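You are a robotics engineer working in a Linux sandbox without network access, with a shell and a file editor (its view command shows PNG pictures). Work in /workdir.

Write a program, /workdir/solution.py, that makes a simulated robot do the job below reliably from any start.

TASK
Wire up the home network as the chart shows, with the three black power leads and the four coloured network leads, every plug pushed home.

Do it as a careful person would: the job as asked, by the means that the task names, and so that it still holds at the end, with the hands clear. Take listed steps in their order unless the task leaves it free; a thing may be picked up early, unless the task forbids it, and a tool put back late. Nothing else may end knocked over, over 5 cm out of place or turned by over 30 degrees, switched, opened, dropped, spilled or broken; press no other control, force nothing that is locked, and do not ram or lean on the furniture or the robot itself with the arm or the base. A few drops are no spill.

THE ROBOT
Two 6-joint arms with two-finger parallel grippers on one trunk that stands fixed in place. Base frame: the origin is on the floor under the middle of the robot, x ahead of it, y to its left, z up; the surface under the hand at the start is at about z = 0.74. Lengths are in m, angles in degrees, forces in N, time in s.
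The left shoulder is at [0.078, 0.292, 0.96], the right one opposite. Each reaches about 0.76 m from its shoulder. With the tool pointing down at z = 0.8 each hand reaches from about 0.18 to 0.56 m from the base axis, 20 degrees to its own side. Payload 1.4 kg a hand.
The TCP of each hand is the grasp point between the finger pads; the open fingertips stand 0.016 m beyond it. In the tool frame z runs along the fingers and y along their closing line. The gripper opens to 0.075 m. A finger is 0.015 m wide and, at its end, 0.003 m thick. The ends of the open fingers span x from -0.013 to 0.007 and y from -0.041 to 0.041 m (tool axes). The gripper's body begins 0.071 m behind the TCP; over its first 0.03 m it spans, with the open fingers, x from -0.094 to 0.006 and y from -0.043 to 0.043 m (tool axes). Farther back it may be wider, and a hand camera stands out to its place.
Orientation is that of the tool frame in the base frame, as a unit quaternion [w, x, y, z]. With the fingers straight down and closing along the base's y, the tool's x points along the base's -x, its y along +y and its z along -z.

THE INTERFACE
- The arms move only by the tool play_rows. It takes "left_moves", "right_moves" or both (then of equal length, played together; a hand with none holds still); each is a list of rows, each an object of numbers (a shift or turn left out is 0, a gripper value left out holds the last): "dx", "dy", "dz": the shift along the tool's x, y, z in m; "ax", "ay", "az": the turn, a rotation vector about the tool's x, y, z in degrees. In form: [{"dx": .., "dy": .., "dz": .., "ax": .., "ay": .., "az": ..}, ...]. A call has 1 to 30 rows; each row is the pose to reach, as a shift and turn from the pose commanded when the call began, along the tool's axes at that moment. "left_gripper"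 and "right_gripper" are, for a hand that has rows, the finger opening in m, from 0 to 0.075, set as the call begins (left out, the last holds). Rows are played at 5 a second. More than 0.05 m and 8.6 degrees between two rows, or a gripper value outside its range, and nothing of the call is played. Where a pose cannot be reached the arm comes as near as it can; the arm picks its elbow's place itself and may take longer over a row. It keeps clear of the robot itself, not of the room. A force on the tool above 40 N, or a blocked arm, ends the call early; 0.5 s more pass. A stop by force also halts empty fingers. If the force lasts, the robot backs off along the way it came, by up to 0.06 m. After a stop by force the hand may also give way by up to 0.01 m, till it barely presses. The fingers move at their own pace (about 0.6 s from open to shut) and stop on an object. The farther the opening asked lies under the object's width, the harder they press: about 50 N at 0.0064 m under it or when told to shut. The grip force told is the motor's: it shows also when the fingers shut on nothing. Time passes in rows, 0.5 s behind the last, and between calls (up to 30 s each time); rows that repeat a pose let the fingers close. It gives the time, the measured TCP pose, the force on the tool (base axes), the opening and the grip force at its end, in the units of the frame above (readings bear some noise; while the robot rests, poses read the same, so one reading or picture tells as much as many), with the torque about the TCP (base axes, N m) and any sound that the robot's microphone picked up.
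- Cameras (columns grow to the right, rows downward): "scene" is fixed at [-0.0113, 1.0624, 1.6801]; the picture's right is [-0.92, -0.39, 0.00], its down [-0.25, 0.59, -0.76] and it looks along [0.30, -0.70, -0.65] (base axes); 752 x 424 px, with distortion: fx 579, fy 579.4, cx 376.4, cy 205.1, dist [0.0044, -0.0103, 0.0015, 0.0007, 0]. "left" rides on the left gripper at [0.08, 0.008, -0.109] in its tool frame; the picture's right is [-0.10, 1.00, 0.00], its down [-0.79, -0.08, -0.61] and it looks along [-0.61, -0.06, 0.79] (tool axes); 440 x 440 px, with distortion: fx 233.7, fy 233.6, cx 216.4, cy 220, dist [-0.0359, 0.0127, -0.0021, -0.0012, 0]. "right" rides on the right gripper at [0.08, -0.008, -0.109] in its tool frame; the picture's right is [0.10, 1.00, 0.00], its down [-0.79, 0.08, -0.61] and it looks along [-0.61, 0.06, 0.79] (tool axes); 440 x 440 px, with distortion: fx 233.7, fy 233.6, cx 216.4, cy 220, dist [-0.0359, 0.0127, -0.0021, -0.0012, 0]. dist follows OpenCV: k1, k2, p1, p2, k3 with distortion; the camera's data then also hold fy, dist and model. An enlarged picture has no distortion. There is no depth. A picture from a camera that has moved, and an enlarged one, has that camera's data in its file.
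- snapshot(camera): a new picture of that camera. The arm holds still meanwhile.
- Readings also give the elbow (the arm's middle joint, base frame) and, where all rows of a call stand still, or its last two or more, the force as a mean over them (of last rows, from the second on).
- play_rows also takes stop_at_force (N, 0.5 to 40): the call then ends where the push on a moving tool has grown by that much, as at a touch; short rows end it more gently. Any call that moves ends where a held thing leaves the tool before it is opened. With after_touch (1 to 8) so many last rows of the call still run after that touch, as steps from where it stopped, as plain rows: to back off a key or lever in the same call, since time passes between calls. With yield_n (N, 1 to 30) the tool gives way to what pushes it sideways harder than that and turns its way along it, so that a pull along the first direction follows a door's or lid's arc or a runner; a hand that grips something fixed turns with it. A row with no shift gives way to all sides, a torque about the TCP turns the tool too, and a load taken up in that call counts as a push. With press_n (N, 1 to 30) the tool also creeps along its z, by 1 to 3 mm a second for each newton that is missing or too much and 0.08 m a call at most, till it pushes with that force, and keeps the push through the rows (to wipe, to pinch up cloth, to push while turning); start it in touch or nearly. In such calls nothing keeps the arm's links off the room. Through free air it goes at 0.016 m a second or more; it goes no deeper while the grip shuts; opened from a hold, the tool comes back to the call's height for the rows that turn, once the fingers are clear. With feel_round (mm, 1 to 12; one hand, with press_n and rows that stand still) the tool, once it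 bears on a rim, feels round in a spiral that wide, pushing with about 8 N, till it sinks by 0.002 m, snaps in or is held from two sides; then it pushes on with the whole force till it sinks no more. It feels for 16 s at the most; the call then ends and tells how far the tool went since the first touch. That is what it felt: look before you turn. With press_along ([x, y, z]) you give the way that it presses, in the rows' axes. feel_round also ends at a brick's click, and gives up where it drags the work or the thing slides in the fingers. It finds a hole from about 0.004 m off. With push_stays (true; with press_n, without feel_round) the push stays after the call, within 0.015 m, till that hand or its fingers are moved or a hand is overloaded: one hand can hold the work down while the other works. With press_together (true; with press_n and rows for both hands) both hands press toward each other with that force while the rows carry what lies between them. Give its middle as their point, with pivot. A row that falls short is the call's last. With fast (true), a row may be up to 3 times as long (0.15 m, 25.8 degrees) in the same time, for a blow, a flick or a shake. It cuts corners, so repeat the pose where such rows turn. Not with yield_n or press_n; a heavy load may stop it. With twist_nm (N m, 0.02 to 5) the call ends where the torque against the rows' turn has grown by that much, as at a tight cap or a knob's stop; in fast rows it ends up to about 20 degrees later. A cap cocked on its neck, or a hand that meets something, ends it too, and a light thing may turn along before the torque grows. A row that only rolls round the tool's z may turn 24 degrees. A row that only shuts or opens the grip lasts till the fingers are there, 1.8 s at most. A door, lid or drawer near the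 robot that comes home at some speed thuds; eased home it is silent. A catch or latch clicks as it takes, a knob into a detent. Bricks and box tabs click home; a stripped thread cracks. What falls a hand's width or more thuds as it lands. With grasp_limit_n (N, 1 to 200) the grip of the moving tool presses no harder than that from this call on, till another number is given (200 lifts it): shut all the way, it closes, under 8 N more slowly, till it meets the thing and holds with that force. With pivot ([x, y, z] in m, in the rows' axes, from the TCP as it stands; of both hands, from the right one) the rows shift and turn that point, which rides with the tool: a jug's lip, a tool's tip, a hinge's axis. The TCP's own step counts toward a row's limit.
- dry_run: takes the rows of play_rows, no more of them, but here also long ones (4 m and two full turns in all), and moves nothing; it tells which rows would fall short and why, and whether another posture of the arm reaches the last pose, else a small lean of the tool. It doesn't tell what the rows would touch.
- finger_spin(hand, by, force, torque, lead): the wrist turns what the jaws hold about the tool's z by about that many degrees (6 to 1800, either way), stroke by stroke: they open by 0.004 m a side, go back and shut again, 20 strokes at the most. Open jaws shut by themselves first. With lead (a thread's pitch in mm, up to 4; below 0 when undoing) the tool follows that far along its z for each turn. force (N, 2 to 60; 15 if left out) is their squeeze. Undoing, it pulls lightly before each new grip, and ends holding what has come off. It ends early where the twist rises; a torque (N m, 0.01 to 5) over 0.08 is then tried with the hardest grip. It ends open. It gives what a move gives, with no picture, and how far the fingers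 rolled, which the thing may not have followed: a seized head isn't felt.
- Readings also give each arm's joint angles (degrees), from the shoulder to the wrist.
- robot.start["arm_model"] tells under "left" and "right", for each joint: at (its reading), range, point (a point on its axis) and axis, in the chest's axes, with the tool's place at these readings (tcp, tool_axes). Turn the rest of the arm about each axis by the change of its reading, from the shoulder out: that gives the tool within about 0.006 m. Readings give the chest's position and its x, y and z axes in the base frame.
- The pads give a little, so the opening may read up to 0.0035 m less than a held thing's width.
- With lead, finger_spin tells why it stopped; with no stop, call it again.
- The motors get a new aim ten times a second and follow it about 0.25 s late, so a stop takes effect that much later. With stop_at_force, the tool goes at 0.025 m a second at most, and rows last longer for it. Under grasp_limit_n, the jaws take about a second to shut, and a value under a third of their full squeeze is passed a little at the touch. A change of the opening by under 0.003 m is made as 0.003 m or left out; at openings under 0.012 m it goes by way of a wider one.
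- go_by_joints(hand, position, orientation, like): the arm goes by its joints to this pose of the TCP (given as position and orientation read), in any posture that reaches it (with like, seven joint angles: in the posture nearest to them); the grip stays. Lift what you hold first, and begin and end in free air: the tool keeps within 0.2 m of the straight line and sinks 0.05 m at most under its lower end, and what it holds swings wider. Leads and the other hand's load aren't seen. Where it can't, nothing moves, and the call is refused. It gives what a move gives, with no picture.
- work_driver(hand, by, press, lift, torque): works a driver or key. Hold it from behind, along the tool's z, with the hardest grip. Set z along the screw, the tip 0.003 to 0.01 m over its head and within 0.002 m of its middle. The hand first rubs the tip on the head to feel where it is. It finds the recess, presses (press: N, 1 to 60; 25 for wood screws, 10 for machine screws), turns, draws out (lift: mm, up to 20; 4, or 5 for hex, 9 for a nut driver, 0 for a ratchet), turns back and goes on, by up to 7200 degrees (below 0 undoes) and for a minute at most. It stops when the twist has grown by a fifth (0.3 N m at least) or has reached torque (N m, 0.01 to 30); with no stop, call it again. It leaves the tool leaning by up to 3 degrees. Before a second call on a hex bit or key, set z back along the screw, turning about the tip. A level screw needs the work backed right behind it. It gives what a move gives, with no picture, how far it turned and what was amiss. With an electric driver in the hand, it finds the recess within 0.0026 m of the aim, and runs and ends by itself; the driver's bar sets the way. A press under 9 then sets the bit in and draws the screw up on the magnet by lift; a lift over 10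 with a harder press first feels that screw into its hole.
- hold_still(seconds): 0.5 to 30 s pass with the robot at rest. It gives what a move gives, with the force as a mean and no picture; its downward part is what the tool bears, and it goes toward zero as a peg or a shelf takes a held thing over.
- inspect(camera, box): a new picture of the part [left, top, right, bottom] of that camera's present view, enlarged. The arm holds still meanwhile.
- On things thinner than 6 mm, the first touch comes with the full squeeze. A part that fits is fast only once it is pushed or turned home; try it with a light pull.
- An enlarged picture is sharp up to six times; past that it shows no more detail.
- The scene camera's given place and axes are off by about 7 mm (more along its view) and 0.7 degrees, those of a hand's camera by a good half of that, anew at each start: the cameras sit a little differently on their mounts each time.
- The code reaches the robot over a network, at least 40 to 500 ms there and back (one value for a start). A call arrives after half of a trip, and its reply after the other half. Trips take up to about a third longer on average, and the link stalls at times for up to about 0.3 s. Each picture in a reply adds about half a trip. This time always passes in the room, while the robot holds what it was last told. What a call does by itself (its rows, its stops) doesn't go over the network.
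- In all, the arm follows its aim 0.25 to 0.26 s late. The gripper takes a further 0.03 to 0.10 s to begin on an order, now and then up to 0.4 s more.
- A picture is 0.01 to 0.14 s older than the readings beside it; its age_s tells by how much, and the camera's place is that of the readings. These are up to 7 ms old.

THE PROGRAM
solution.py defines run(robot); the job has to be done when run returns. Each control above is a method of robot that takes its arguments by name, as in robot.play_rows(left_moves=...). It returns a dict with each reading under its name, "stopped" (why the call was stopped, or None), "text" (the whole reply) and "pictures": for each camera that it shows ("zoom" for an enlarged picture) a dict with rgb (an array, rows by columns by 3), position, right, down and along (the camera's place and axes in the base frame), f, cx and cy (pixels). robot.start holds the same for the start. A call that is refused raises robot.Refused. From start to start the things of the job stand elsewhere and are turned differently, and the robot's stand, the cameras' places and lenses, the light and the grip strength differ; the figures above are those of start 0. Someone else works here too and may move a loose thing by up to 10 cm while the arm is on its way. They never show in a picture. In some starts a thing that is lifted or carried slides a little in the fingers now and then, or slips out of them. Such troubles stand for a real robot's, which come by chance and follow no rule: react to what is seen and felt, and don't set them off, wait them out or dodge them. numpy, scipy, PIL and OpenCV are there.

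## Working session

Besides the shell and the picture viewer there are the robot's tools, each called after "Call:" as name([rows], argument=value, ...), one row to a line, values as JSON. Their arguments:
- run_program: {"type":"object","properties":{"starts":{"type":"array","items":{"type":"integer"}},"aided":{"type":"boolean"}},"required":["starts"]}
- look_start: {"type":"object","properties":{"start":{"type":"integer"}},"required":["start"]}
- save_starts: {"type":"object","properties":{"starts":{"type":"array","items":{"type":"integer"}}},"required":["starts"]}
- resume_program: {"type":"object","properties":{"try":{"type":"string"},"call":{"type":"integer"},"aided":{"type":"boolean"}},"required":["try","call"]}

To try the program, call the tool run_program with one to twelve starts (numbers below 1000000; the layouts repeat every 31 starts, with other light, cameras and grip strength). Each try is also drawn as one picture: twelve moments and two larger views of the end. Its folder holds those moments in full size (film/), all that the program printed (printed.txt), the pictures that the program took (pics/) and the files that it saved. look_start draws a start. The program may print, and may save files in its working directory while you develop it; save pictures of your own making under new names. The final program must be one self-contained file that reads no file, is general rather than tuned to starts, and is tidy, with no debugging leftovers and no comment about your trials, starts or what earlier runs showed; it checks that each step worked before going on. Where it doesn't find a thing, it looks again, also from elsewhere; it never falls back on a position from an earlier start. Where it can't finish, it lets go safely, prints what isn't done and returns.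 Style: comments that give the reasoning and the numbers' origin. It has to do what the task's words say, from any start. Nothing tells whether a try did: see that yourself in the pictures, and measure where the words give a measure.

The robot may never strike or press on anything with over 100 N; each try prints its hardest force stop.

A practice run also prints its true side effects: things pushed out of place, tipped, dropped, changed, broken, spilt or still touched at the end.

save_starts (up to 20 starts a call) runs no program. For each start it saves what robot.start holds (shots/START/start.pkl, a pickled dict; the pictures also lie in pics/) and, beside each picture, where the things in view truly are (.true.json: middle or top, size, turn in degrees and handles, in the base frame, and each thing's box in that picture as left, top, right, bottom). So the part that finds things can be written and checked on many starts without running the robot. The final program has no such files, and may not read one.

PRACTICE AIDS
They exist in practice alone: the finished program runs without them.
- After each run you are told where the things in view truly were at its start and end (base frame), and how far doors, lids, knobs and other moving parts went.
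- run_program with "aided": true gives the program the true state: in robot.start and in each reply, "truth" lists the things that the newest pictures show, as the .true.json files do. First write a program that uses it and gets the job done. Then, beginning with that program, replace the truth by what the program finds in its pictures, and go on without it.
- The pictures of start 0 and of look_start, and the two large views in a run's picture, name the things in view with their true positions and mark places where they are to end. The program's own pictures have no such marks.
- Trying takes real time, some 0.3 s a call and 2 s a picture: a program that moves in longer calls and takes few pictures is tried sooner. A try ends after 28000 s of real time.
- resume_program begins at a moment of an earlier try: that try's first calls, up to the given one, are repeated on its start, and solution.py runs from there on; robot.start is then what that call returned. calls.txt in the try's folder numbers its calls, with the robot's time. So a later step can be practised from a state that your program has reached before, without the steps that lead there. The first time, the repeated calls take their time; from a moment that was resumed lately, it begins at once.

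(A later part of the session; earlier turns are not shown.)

View /workdir/tmp/a.png

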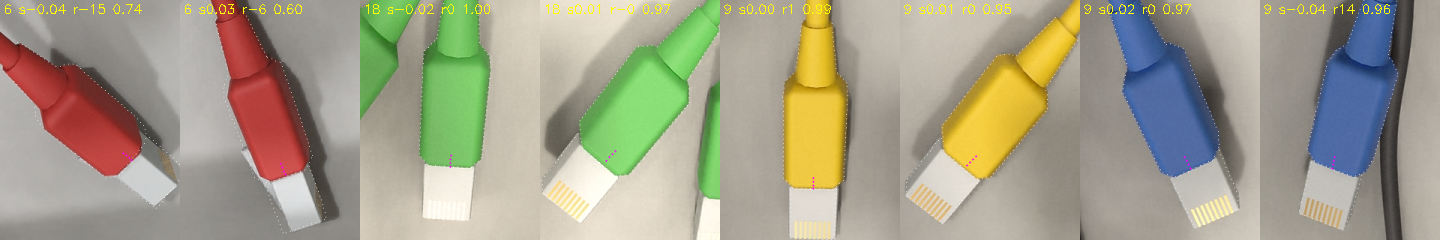

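```bash
cd /workdir; ls; ls dev; wc -l dev/{v,r,p,k,s,c,j,d}.py
```

```text
__pycache__
dev
mont.py
old
pics
runs
shots
solution.py
start0
tmp
__pycache__
ba.py
c.py
d.py
e1.py
e2.py
e3.py
e4.py
e5.py
e6.py
e7.py
ed.py
fingerfit.py
g.py
h.py
j.py
k.py
p.py
r.py
r_old.py
rackfit.py
s.py
t1.py
t10.py
t11.py
t12.py
t13.py
t14.py
t15.py
t16.py
t17.py
t18.py
t19.py
t2.py
t20.py
t21.py
t3.py
t4.py
t5.py
t6.py
t7.py
t8.py
t9.py
v.py
  197 dev/v.py
  124 dev/r.py
  114 dev/p.py
  253 dev/k.py
  236 dev/s.py
  104 dev/c.py
  381 dev/j.py
   49 dev/d.py
 1458 total
```

```bash
cd /workdir/dev; cat j.py
```

```text
from c import *
from functools import lru_cache

STATIONS = np.linspace(-0.44, 0.44, 12)
AIMS = MM * np.array([(0, 0), (0, 0), (0, 1.5), (0, -1.5), (1.5, 0), (-1.5, 0)])

class Job:
    def __init__(self, robot):
        self.robot, self.belief = robot, Belief()
        self.arms = [Arm(robot, side, self.belief) for side in SIDES]
        self.out = None
        self.views, self.leads, self.failures, self.shifts = {}, [], [], 0

    def note(self, *words): pass  #DEV
    def show(self, *things): pass  #DEV

    def filled(self):
        return [port for lead in self.leads for port in lead.ports if port]

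    def rack_edges(self):
        return sum((port_edges(name) for name in PORTS if name not in self.filled()), frame_edges())

    def in_base(self, *arguments):
        return inverse(self.belief.rack()) @ tool_pose(*arguments)

    def park(self, arm):
        here = arm.tool()
        arm.go(shifted(here, z=max(0, 0.2 - here[2, 3])), self.in_base([0.27, 0.43 * arm.sign, 0.98]))

    def use(self, arm):
        """Only one arm at a time works over the table."""
        if self.out not in (None, arm):
            self.park(self.out)
        self.out = arm
        return arm

    def calibrate(self, arm):
        """Learns where the rack stands and how this arm and its camera err: from afar, from its own fingers, then along the rack."""
        sign = arm.sign
        for x, y, z, lean in ((0.33, 0.18, 0.91, 48), (0.33, 0.1, 0.93, 45), (0.33, 0.26, 0.97, 25)):
            self.use(arm).go(self.in_base([x, y * sign, z], 0, lean), grip=0.075)
            if arm.find_rack(rough=25):
                break
        else:
            return False
        arm.go(tool_pose([-0.17, 0.33 * sign, 0.11]))
        fingers = 0
        for gap in (0.075, 0.045, 0.02):
            arm.grip(gap)
            fingers += arm.see_fingers()
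        stops = ((-0.13, 0.11, 0, 40), (-0.09, 0.08, -20, 35), (-0.10, 0.10, 20, 20), (-0.07, 0.07, 0, 35), (-0.10, 0.07, 0, 35))
        views = 0
        for y, (x, z, yaw, lean) in zip(np.linspace(0.25 * sign, -self.belief.x[1], 5), stops):
            arm.go(tool_pose([x, y, z + 0.03 * (views == 0)], yaw * sign, lean))
            views += arm.find_rack()
        self.note("calibrated", fingers, views, np.round(self.belief.x[:4], 3))  #DEV
        return fingers >= 2 and views >= 4

    def begin(self):
        for _ in range(3):
            for arm in self.arms:
                self.park(arm)
            self.out = None
            if all(self.calibrate(arm) for arm in self.arms):
                return
            self.belief.reset()
        raise Trouble("the rack wasn't found")

    def forget(self, low, high):
        """Things between these two places along the rack may have moved."""
        self.views = {k: view for k, view in self.views.items() if not low - 0.03 < STATIONS[k] < high + 0.03}
        for view in self.views.values():
            view.forget(low, high)

    def survey(self):
        """Takes the missing views of the table, from two heights in turn, so that cables in all directions are seen in stereo."""
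        missing = [k for k in range(len(STATIONS)) if k not in self.views]
        while missing:
            k = min(missing, key=lambda k: abs(STATIONS[k] - self.out.tool()[1, 3]) + 0.3 * (missing[0] < k < missing[-1]))
            missing.remove(k)
            y = STATIONS[k]
            targets = [tool_pose([-0.22, y, 0.21], 0, 5), tool_pose([-0.22, y, 0.2], 0, 10)] * (k % 2) + [tool_pose([-0.12, y, 0.17], 0, 22)]
            options = [(arm, target) for target in targets for arm in sorted(self.arms, key=lambda arm: arm is not self.out)
                       if arm.sign * (y + self.belief.x[1]) > -0.07 and arm.reaches(target)]
            if options:
                arm, target = options[0]
                self.use(arm).travel(target, grip=0.075)
                picture = arm.snapshot()
                arm.see_rack([picture], self.rack_edges())
                picture.camera = arm.camera()
                self.views[k] = View(picture)

    def find(self):
        """Finds all leads anew in the views; the plugs that are home are known."""
        views, leads = list(self.views.values()), []
        seated = [port_pose(name) for name in self.filled()]
        for colour in COLOURS:
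            known = [lead for lead in self.leads if lead.colour == colour]
            for lead in known:
                if all(lead.ports):
                    course = join(views, colour, *(follow(views, colour, plug) for plug in lead.plugs))[1]
                    leads.append(Lead(colour, lead.plugs, lead.ports, lead.course if course is None else course))
            count = sum(link[0] == colour for link in LINKS) - sum(all(lead.ports) for lead in known)
            if count:
                ports = [port for lead in known if not all(lead.ports) for port in lead.ports if port]
                plugs = [(2.0, port_pose(port)) for port in ports]
                plugs += [(score, plug) for score, plug in find_plugs(views, colour, 4 * count + 2 + (colour == "black") * (6 - 2 * count))
                          if not any(same_body(plug, other) for other in seated)]
                ports += [None] * len(plugs)
                found, margin = find_leads(views, colour, count, plugs)
                leads += [Lead(colour, (plugs[a][1], plugs[b][1]), (ports[a], ports[b]), course) for _, a, b, course in found]
                if len(found) < count or colour == "black" and margin < 0.15 or min(f[0] for f in found) < 1.2: self.note("find", colour, [round(f[0], 2) for f in found], round(margin, 2))  #DEV
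        self.leads = leads
        self.show("survey")  #DEV

    def obstacles(self, lead, end, first, last):
        """All leads' spots but a stretch of one lead, counted from one of its ends."""
        return np.vstack([np.delete(lead.spots(end), slice(max(first, 0), last), 0)] + [other.spots() for other in self.leads if other is not lead])

    def carriers(self, grasp, port, arms=None):
        """The arms that can both take a plug so and push it into the port, the nearer one first."""
        arms = arms or sorted(self.arms, key=lambda arm: -arm.sign * (PORTS[port] + grasp.tool[1, 3] + 2 * self.belief.x[1]))
        return (arm for arm in arms if arm.reaches(grasp.tool, shifted(grasp.entry, z=0.09), shifted(port_pose(port), 0.01) @ grasp.holding))

    def best_grasp(self, lead, end, port, plug=None, arms=None):
        """The least obstructed grasp of a plug by an arm that can also take it to the port, as (cost, arm, grasp)."""
        plug = lead.plugs[end] if plug is None else plug
        hard, soft = near(rack_spots(self.filled()), plug[:3, 3], 0.2), near(self.obstacles(lead, end, 0, 37), plug[:3, 3], 0.12)
        for cost, grasp in sorted(((grasp.cost(hard, soft), grasp) for grasp in plug_grasps(plug)), key=lambda option: option[0]):
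            for arm in self.carriers(grasp, port, arms) if cost < np.inf else ():
                return cost + self.penalty(grasp), arm, grasp
        return np.inf, None, None

    def penalty(self, grasp):
        """What has failed before at the same place is tried again only if nothing else offers."""
        return 0.5 * sum(norm(grasp.tool[:2, 3] - place[:2]) < 0.012 for place in self.failures)

    def best_shift(self, lead, end, port):
        """The best way to take a plug by its cable to a place where it can be grasped, as (cost, arm, pinch, poses to pass)."""
        hard, spots = rack_spots(self.filled()), lead.spots(end)
        others = self.obstacles(lead, end, 0, len(spots) - 45 * any(lead.ports))
        anchor = apply(lead.plugs[1 - end], BOOT_END)
        middle = apply(lead.plugs[end], PLUG_MIDDLE)
        places = []
        for x in np.arange(-0.17, -0.04, 0.02):
            for y in np.clip(middle[1], -0.35, 0.35) + np.arange(-0.16, 0.17, 0.02):
                for yaw in (-0.45, 0, 0.45):
                    plug = plug_pose(np.array([x, y, 6 * MM]), yaw)
                    grasp, around = Grasp(plug, hold(35, 0.02), 0.028, 0, 0), near(others, plug[:3, 3], 0.1)
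                    room = norm(plug_spots(plug)[:, None, :2] - around[:, :2]).min(0) - around[:, 3]
                    bend = norm(plug[:2, 0] - unit(apply(plug, BOOT_END)[:2] - anchor[:2] + [0.2, 0]))
                    cost = (grasp.cost(near(hard, plug[:3, 3], 0.15), around) + 0.06 * ramp(room, 0.024, 0.008).sum() + 0.5 * bend ** 2
                            + 1.5 * abs(y - PORTS[port]) + 1.5 * norm(plug[:2, 3] - middle[:2]) + self.penalty(grasp))
                    places.append((cost, plug, grasp))
        places = [place for place in sorted(places, key=lambda place: place[0])[:60] if any(self.carriers(place[2], port))]
        pinches = []
        for index in range(18, 66, 3):
            along = unit(spots[index - 3, :3] - spots[index + 3, :3])
            frame = pose(turn([0, 0, np.arctan2(along[1], along[0])]), spots[index, :3] - [0, 0, 2 * MM])
            around = near(self.obstacles(lead, end, index - 18, index + 18), frame[:3, 3], 0.12)
            for lean, reverse in ((0, False), (14, False), (0, True), (14, True)):
                grasp = Grasp(frame, pinch(lean, reverse), 0.018, 0, 0.012 * (index - 18) + 0.01 * lean + 2 * along[2] ** 2)
                pinches.append((grasp.cost(near(hard, frame[:3, 3], 0.2), around) + self.penalty(grasp), index, frame, grasp))
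        best = (np.inf, None, None, None)
        for pinch_cost, index, frame, grasp in sorted(pinches, key=lambda option: option[0]):
            arms = [arm for arm in self.arms if arm.reaches(grasp.tool, shifted(grasp.tool, z=0.09))] if pinch_cost < best[0] else []
            for place_cost, plug, _ in places if arms else ():
                # Lifted, the stretch before the pinch straightens; the stretch behind it must still reach round to the other plug.
                spot = plug @ pose(position=[0.009 - 0.003 * index, 0, 0])
                if pinch_cost + place_cost >= best[0] or spot[0, 3] < TABLE_EDGE + 0.03:
                    continue
                if any(lead.ports) and norm(spot[:3, 3] - anchor) + 0.06 > CABLE_LENGTH - 0.003 * (index - 15):
                    continue
                down = Grasp(spot, grasp.holding, 0.014, 0, 0)
                cost = pinch_cost + place_cost + 0.3 * down.cost(near(hard, spot[:3, 3], 0.2), near(others, spot[:3, 3], 0.12))
                back = shifted(grasp.tool, *(-0.015 * frame[:2, 0]), 0.012)
                path = [back, shifted(back, z=0.065 - frame[2, 3]), shifted(down.tool, *(0.015 * spot[:2, 0]), 0.075), shifted(down.tool, z=0.02), down.tool]
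                for arm in arms:
                    if cost < best[0] and arm.reaches(*path):
                        best = (cost, arm, grasp, path)
        return best

    def choose(self):
        """The next plug and its port. A lead that is half in comes first; else the first step of the cheapest order of the rest."""
        filled = self.filled()
        for lead in self.leads:
            if any(lead.ports) and not all(lead.ports):
                end = lead.ports.index(None)
                link = next(link for link in LINKS if lead.ports[1 - end] in link)
                return lead, end, next(port for port in link[1:] if port not in filled)
        leads = [lead for lead in self.leads if not any(lead.ports)]
        links = [link for link in LINKS if link[1] not in filled and link[2] not in filled]
        arcs = [cable_spots(arc(*link[1:]), (True, True)) for link in links]
        finished = np.vstack([np.zeros((0, 8))] + [lead.spots() for lead in self.leads if all(lead.ports)])
        def hindrances(lead, plug):
            """How much the finished leads, each loose one and each link to come are in the way of a plug."""
            grasps = plug_grasps(plug)[:3]
            return np.array([min(2, min(grasp.cost(finished[:0], near(spots, plug[:3, 3], 0.12)) for grasp in grasps))
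                             for spots in [finished] + [finished[:0] if other is lead else other.spots() for other in leads] + arcs])
        steps = []
        for i, lead in enumerate(leads):
            for end, (plug, other) in enumerate((lead.plugs, lead.plugs[::-1])):
                side = 1 if apply(inverse(plug), other[:3, 3])[1] < 0 else -1
                first, stays = hindrances(lead, plug), hindrances(lead, other)
                for j, link in enumerate(links):
                    if link[0] == lead.colour:
                        # The second plug mostly stays and swings round, or is pushed to beside the first.
                        port = link[1] if side > 0 else link[2]
                        away = side * (PORTS[port] - other[1, 3]) - 0.054
                        follows = hindrances(lead, plug_pose(np.array([-0.045, PORTS[port] - side * (0.054 + 0.8 * max(away, -0.03)), 6 * MM]), 0))
                        swing = (max(away - 0.02, 0) / 0.13) ** 2 + (max(-away - 0.02, 0) / 0.08) ** 2
                        now = min(self.best_grasp(lead, end, port)[0], 2.5)
                        steps.append((i, j, end, port, min(swing, 2), now, first, 0.6 * stays + 0.4 * follows))
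        @lru_cache(None)
        def cheapest(done_leads, done_links):
            best = (0 if len(done_leads) == len(leads) else np.inf, None)
            present = np.r_[1, [i not in done_leads for i in range(len(leads))], [j in done_links for j in range(len(links))]]
            for i, j, end, port, swing, now, first, second in steps:
                if i not in done_leads and j not in done_links:
                    cost = swing + (0.8 * first @ present + 0.2 * now if done_leads else now) + second @ present
                    cost += 0.95 * cheapest(done_leads | {i}, done_links | {j})[0]
                    best = min(best, (cost, (leads[i], end, port)), key=lambda option: option[0])
            return best
        return cheapest(frozenset(), frozenset())[1]

    def look_at(self, arm, colour, plug, spread, reach, turns=(0,), rack=True):
        """The plug's pose in the tool's frame, from an enlarged picture and a guess in that frame."""
        if rack:
            arm.see_rack([arm.snapshot()], self.rack_edges())
        picture = arm.zoom(apply(arm.tool() @ plug(), PLUG_MIDDLE), 0.04)
        fitted, spread, share = fit_plug(picture, inverse(arm.mount()) @ plug(), colour, spread, reach, turns)
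        self.show("plug", arm, picture, colour, fitted, share)  #DEV
        return arm.mount() @ fitted, spread, share

    def pick(self, lead, end, port, arm, grasp):
        colour, plug = lead.colour, lead.plugs[end]
        _, pitch, _ = plug_angles(plug)
        if plug[2, 3] < 9 * MM and abs(pitch) < 0.15:
            plug = plug_pose(np.r_[apply(plug, PLUG_MIDDLE)[:2], 6.5 * MM], plug_angles(plug)[0])
        spread = doubt(2, 4, 6, 3, 3, 1 + 0.1 * (plug[2, 3] / MM - 6))
        self.use(arm).travel(shifted(grasp.tool, z=0.09), grip=0.04)
        for height in (0.09, 0.035):
            if height < 0.09:
                arm.go(shifted(grasp.tool, z=height), grip=grasp.gap)
            seen, spread, share = self.look_at(arm, colour, lambda: inverse(arm.tool()) @ plug, spread + doubt(0, 0.5, 0.5, 0.6, 0.6, 0.4),
                                               height / 12, (-0.12, 0, 0.12))
            if share < 0.4:
                raise Trouble("the plug isn't where it was seen")
            plug = arm.tool() @ seen
            level = plug_pose(apply(plug, PLUG_MIDDLE), *plug_angles(plug)[:2])
            cost, _, grasp = self.best_grasp(lead, end, port, level, [arm])
            if grasp is None:
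                raise Trouble("no grasp fits the plug as it lies")
        self.note("grasp", round(cost, 2), grasp.gap, grasp.slide, grasp.price)  #DEV
        arm.go(shifted(grasp.entry, z=0.03), shifted(grasp.entry, z=0.014), grip=grasp.gap)
        arm.settle(shifted(grasp.entry, z=0.014), (3, 1.5, 3), 3)
        arm.go(grasp.entry, grasp.tool, step=0.008)
        arm.settle(grasp.tool, (1.5, 1.2, 0.8), 4)
        held = inverse(arm.tool()) @ plug
        arm.grip(0)
        arm.grip(0)
        self.note("shut", arm.gap, np.round(arm.miss(grasp.tool)[3:] / MM, 1), arm.force)  #DEV
        if abs(arm.gap - (10.8 if colour == "black" else 12.8) * MM) > 1.2 * MM:
            raise Trouble("the fingers didn't shut on the plug's sides")
        # The pads centre the plug and turn it square to them.
        axis, middle = unit(held[:3, 0] * [1, 0, 1]), apply(held, PLUG_MIDDLE) * [1, 0, 1]
        rotation = np.c_[axis, [0, 1, 0], np.cross(axis, [0, 1, 0])]
        arm.go(shifted(arm.tool(), -0.01, 0, 0.03))
        return self.measure(arm, colour, pose(rotation, middle - rotation @ PLUG_MIDDLE), doubt(1, 4, 1, 1.5, 0.5, 1.5), rack=False)

    def measure(self, arm, colour, held, spread, rack):
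        seen, narrowed, share = self.look_at(arm, colour, lambda: held, spread, 3 * MM, rack=rack)
        return (seen, narrowed) if share > 0.6 else (held, spread)

    def insert(self, arm, colour, held, spread, name):
        port, nose = port_pose(name), nose_length(colour)
        def at(x, y=0.0, z=0.0):
            return shifted(port, x, y, z) @ inverse(held)
        now = arm.tool() @ held
        arm.go(pose(now[:3, :3], [min(now[0, 3], -0.06), now[1, 3], 0.075]) @ inverse(held), at(-0.06, 0, 0.03), at(-0.055, 0, 0.005))
        for dy, dz in AIMS:
            held, spread = self.measure(arm, colour, held, spread + doubt(0.5, 2, 0.5, 0.7, 0.3, 0.7), rack=False)
            arm.go(at(-nose - 0.005, dy, dz))
            arm.see_rack([arm.snapshot(), arm.zoom(port[:3, 3], 0.075)], self.rack_edges())
            arm.settle(at(-nose - 0.002, dy, dz), (1.2, 0.6, 0.6), 8)
            arm.sounds = [sound for sound in arm.sounds if "snap" not in sound]
            command, trail = arm.reading_for(arm.tool())[0], []
            for x, force in ((5 * MM - nose, 0), (-0.4 * nose, 4), (-MM, 8), (MM, 12), (3 * MM, 16), (5 * MM, 20), (6 * MM, 24), (7 * MM, 28), (8 * MM, 32)):
                pushing = arm.loaded(at(x, dy, dz), held[:3, 3], force)
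                arm.play([inverse(command) @ pushing] * 3)
                command, depth = pushing, (arm.tool() @ held)[0, 3]
                trail.append(np.round(((arm.tool() @ held)[:3, 3] - port[:3, 3]) / MM, 1).tolist()); self.show("push", arm, name, force, inverse(port) @ arm.tool() @ held)  #DEV
                if arm.heard("snap") or force >= 12 and depth < -nose + 0.004 + force * 0.25 * MM:
                    break
            home = arm.heard("snap")
            self.note("push", name, "HOME" if home else "failed", force, trail[2], trail[-1], arm.force)  #DEV
            ease = ((0.002, 0.6), (0.002, 0.3), (0.002, 0), (0.002, 0)) if home else ((-0.002, 0.6), (-0.006, 0.3), (-0.012, 0), (-0.02, 0))
            arm.play([inverse(command) @ arm.loaded(at(x, dy, dz), held[:3, 3], share * force) for x, share in ease])
            if home or arm.heard("snap"):
                return
            arm.go(at(-0.03), at(-0.055, 0, 0.005))
        raise Trouble(f"the plug won't go into {name}")

    def let_go(self, arm):
        arm.grip(max(arm.gap, 0.024))
        here = arm.tool()
        arm.go(shifted(here, -0.005, 0, 0.03), shifted(here, -0.03, 0, max(0.06, TRAVEL_Z - here[2, 3])))

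    def shift(self, arm, grasp, path):
        self.use(arm).travel(shifted(grasp.tool, z=0.05), grip=grasp.gap)
        arm.see_rack([arm.snapshot()], self.rack_edges())
        arm.go(shifted(grasp.tool, z=0.015))
        arm.settle(shifted(grasp.tool, z=0.015), (2, 2, 3), 3)
        arm.go(grasp.tool, step=0.008)
        arm.settle(shifted(grasp.tool, z=-0.7 * MM), (2, 2, 0.7), 3)
        arm.grip(0)
        arm.grip(0)
        self.note("pinched", arm.gap, np.round(arm.miss(grasp.tool)[3:] / MM, 1), arm.force)  #DEV
        if not 1.2 * MM < arm.gap < 5.5 * MM:
            raise Trouble("the fingers didn't shut on the cable")
        arm.go(*path[:3], step=0.015)
        self.show("hand", arm)  #DEV
        arm.go(*path[3:], step=0.012)
        self.note("laid", arm.gap)  #DEV

    def check_ports(self, names):
        """Looks whether these plugs are still home."""
        for name in sorted(names, key=lambda name: PORTS[name] * -self.out.sign):
            lead = next(lead for lead in self.leads if name in lead.ports)
            arm, port = self.arms[int(PORTS[name] + self.belief.x[1] < 0)], port_pose(name)
            self.use(arm).travel(tool_pose([-0.05, PORTS[name], 0.14], 0, 25), grip=0.075)
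            arm.see_rack([arm.snapshot()], self.rack_edges())
            picture, T = arm.zoom(apply(port, PLUG_MIDDLE), 0.04), inverse(arm.camera())
            fitted, _, share = fit_plug(picture, T @ port, lead.colour, doubt(1, 1, 1, 3, 0.7, 0.5), 4 * MM)
            empty = align([picture], port_edges(name), T, np.diag([1e6] * 3 + [3e5] * 3), apply(T, port[:3, 3]), [5, 3])[2]
            self.show("plug", arm, picture, lead.colour, fitted, share)  #DEV
            self.note("port", name, np.round((inverse(T @ port) @ fitted)[:3, 3] / MM, 1), round(share, 2), "empty", round(empty, 2))  #DEV
            if empty > 0.75 and share < 0.5:
                lead.ports[lead.ports.index(name)] = None
                self.forget(*np.add(lead.span(), (-0.1, 0.1)))

    def disturb(self, lead, y):
        """A lead is about to be taken towards y; the loose ones that it may drag along have to be looked at again, too."""
        low, high = lead.span()
        low, high = min(low, y - 0.06), max(high, y + 0.06)
        spans = [(low, high)] + [(a, b) for a, b in (other.span() for other in self.leads if not all(other.ports)) if a < high and b > low]
        self.forget(min(a for a, _ in spans) - 0.02, max(b for _, b in spans) + 0.02)

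    def step(self):
        self.survey()
        self.find()
        lead, end, port = self.choose()
        cost, arm, grasp = self.best_grasp(lead, end, port)
        self.note("PLAN", lead.colour, port, arm and arm.side, round(cost, 2), lead.plugs[end], "other", lead.plugs[1 - end])  #DEV
        path = None
        if cost > 0.6 + 0.4 * self.shifts:
            shift = self.best_shift(lead, end, port)
            self.note("shift", round(shift[0], 2), *([shift[1].side, np.round(shift[2].tool[:3, 3] / MM), round(shift[2].price, 2), np.round(shift[3][-1][:3, 3] / MM)] if shift[1] else []))  #DEV
            if shift[0] < cost + 0.5:
                cost, arm, grasp, path = shift
        if grasp is None:
            return False
        self.disturb(lead, path[-1][1, 3] if path else PORTS[port])
        try:
            if path:
                self.shifts += 1
                self.shift(arm, grasp, path)
            else:
                held, spread = self.pick(lead, end, port, arm, grasp)
                self.insert(arm, lead.colour, held, spread, port)
                lead.plugs[end], lead.ports[end], self.shifts = port_pose(port), port, 0
        except Trouble as trouble:
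            self.note("TROUBLE", trouble)  #DEV
            self.failures.append(grasp.tool[:3, 3])
        self.let_go(arm)
        if any(arm.heard("pop") for arm in self.arms):
            self.note("POP")  #DEV
            for arm in self.arms:
                arm.sounds.clear()
            self.check_ports(self.filled())
        return True
```

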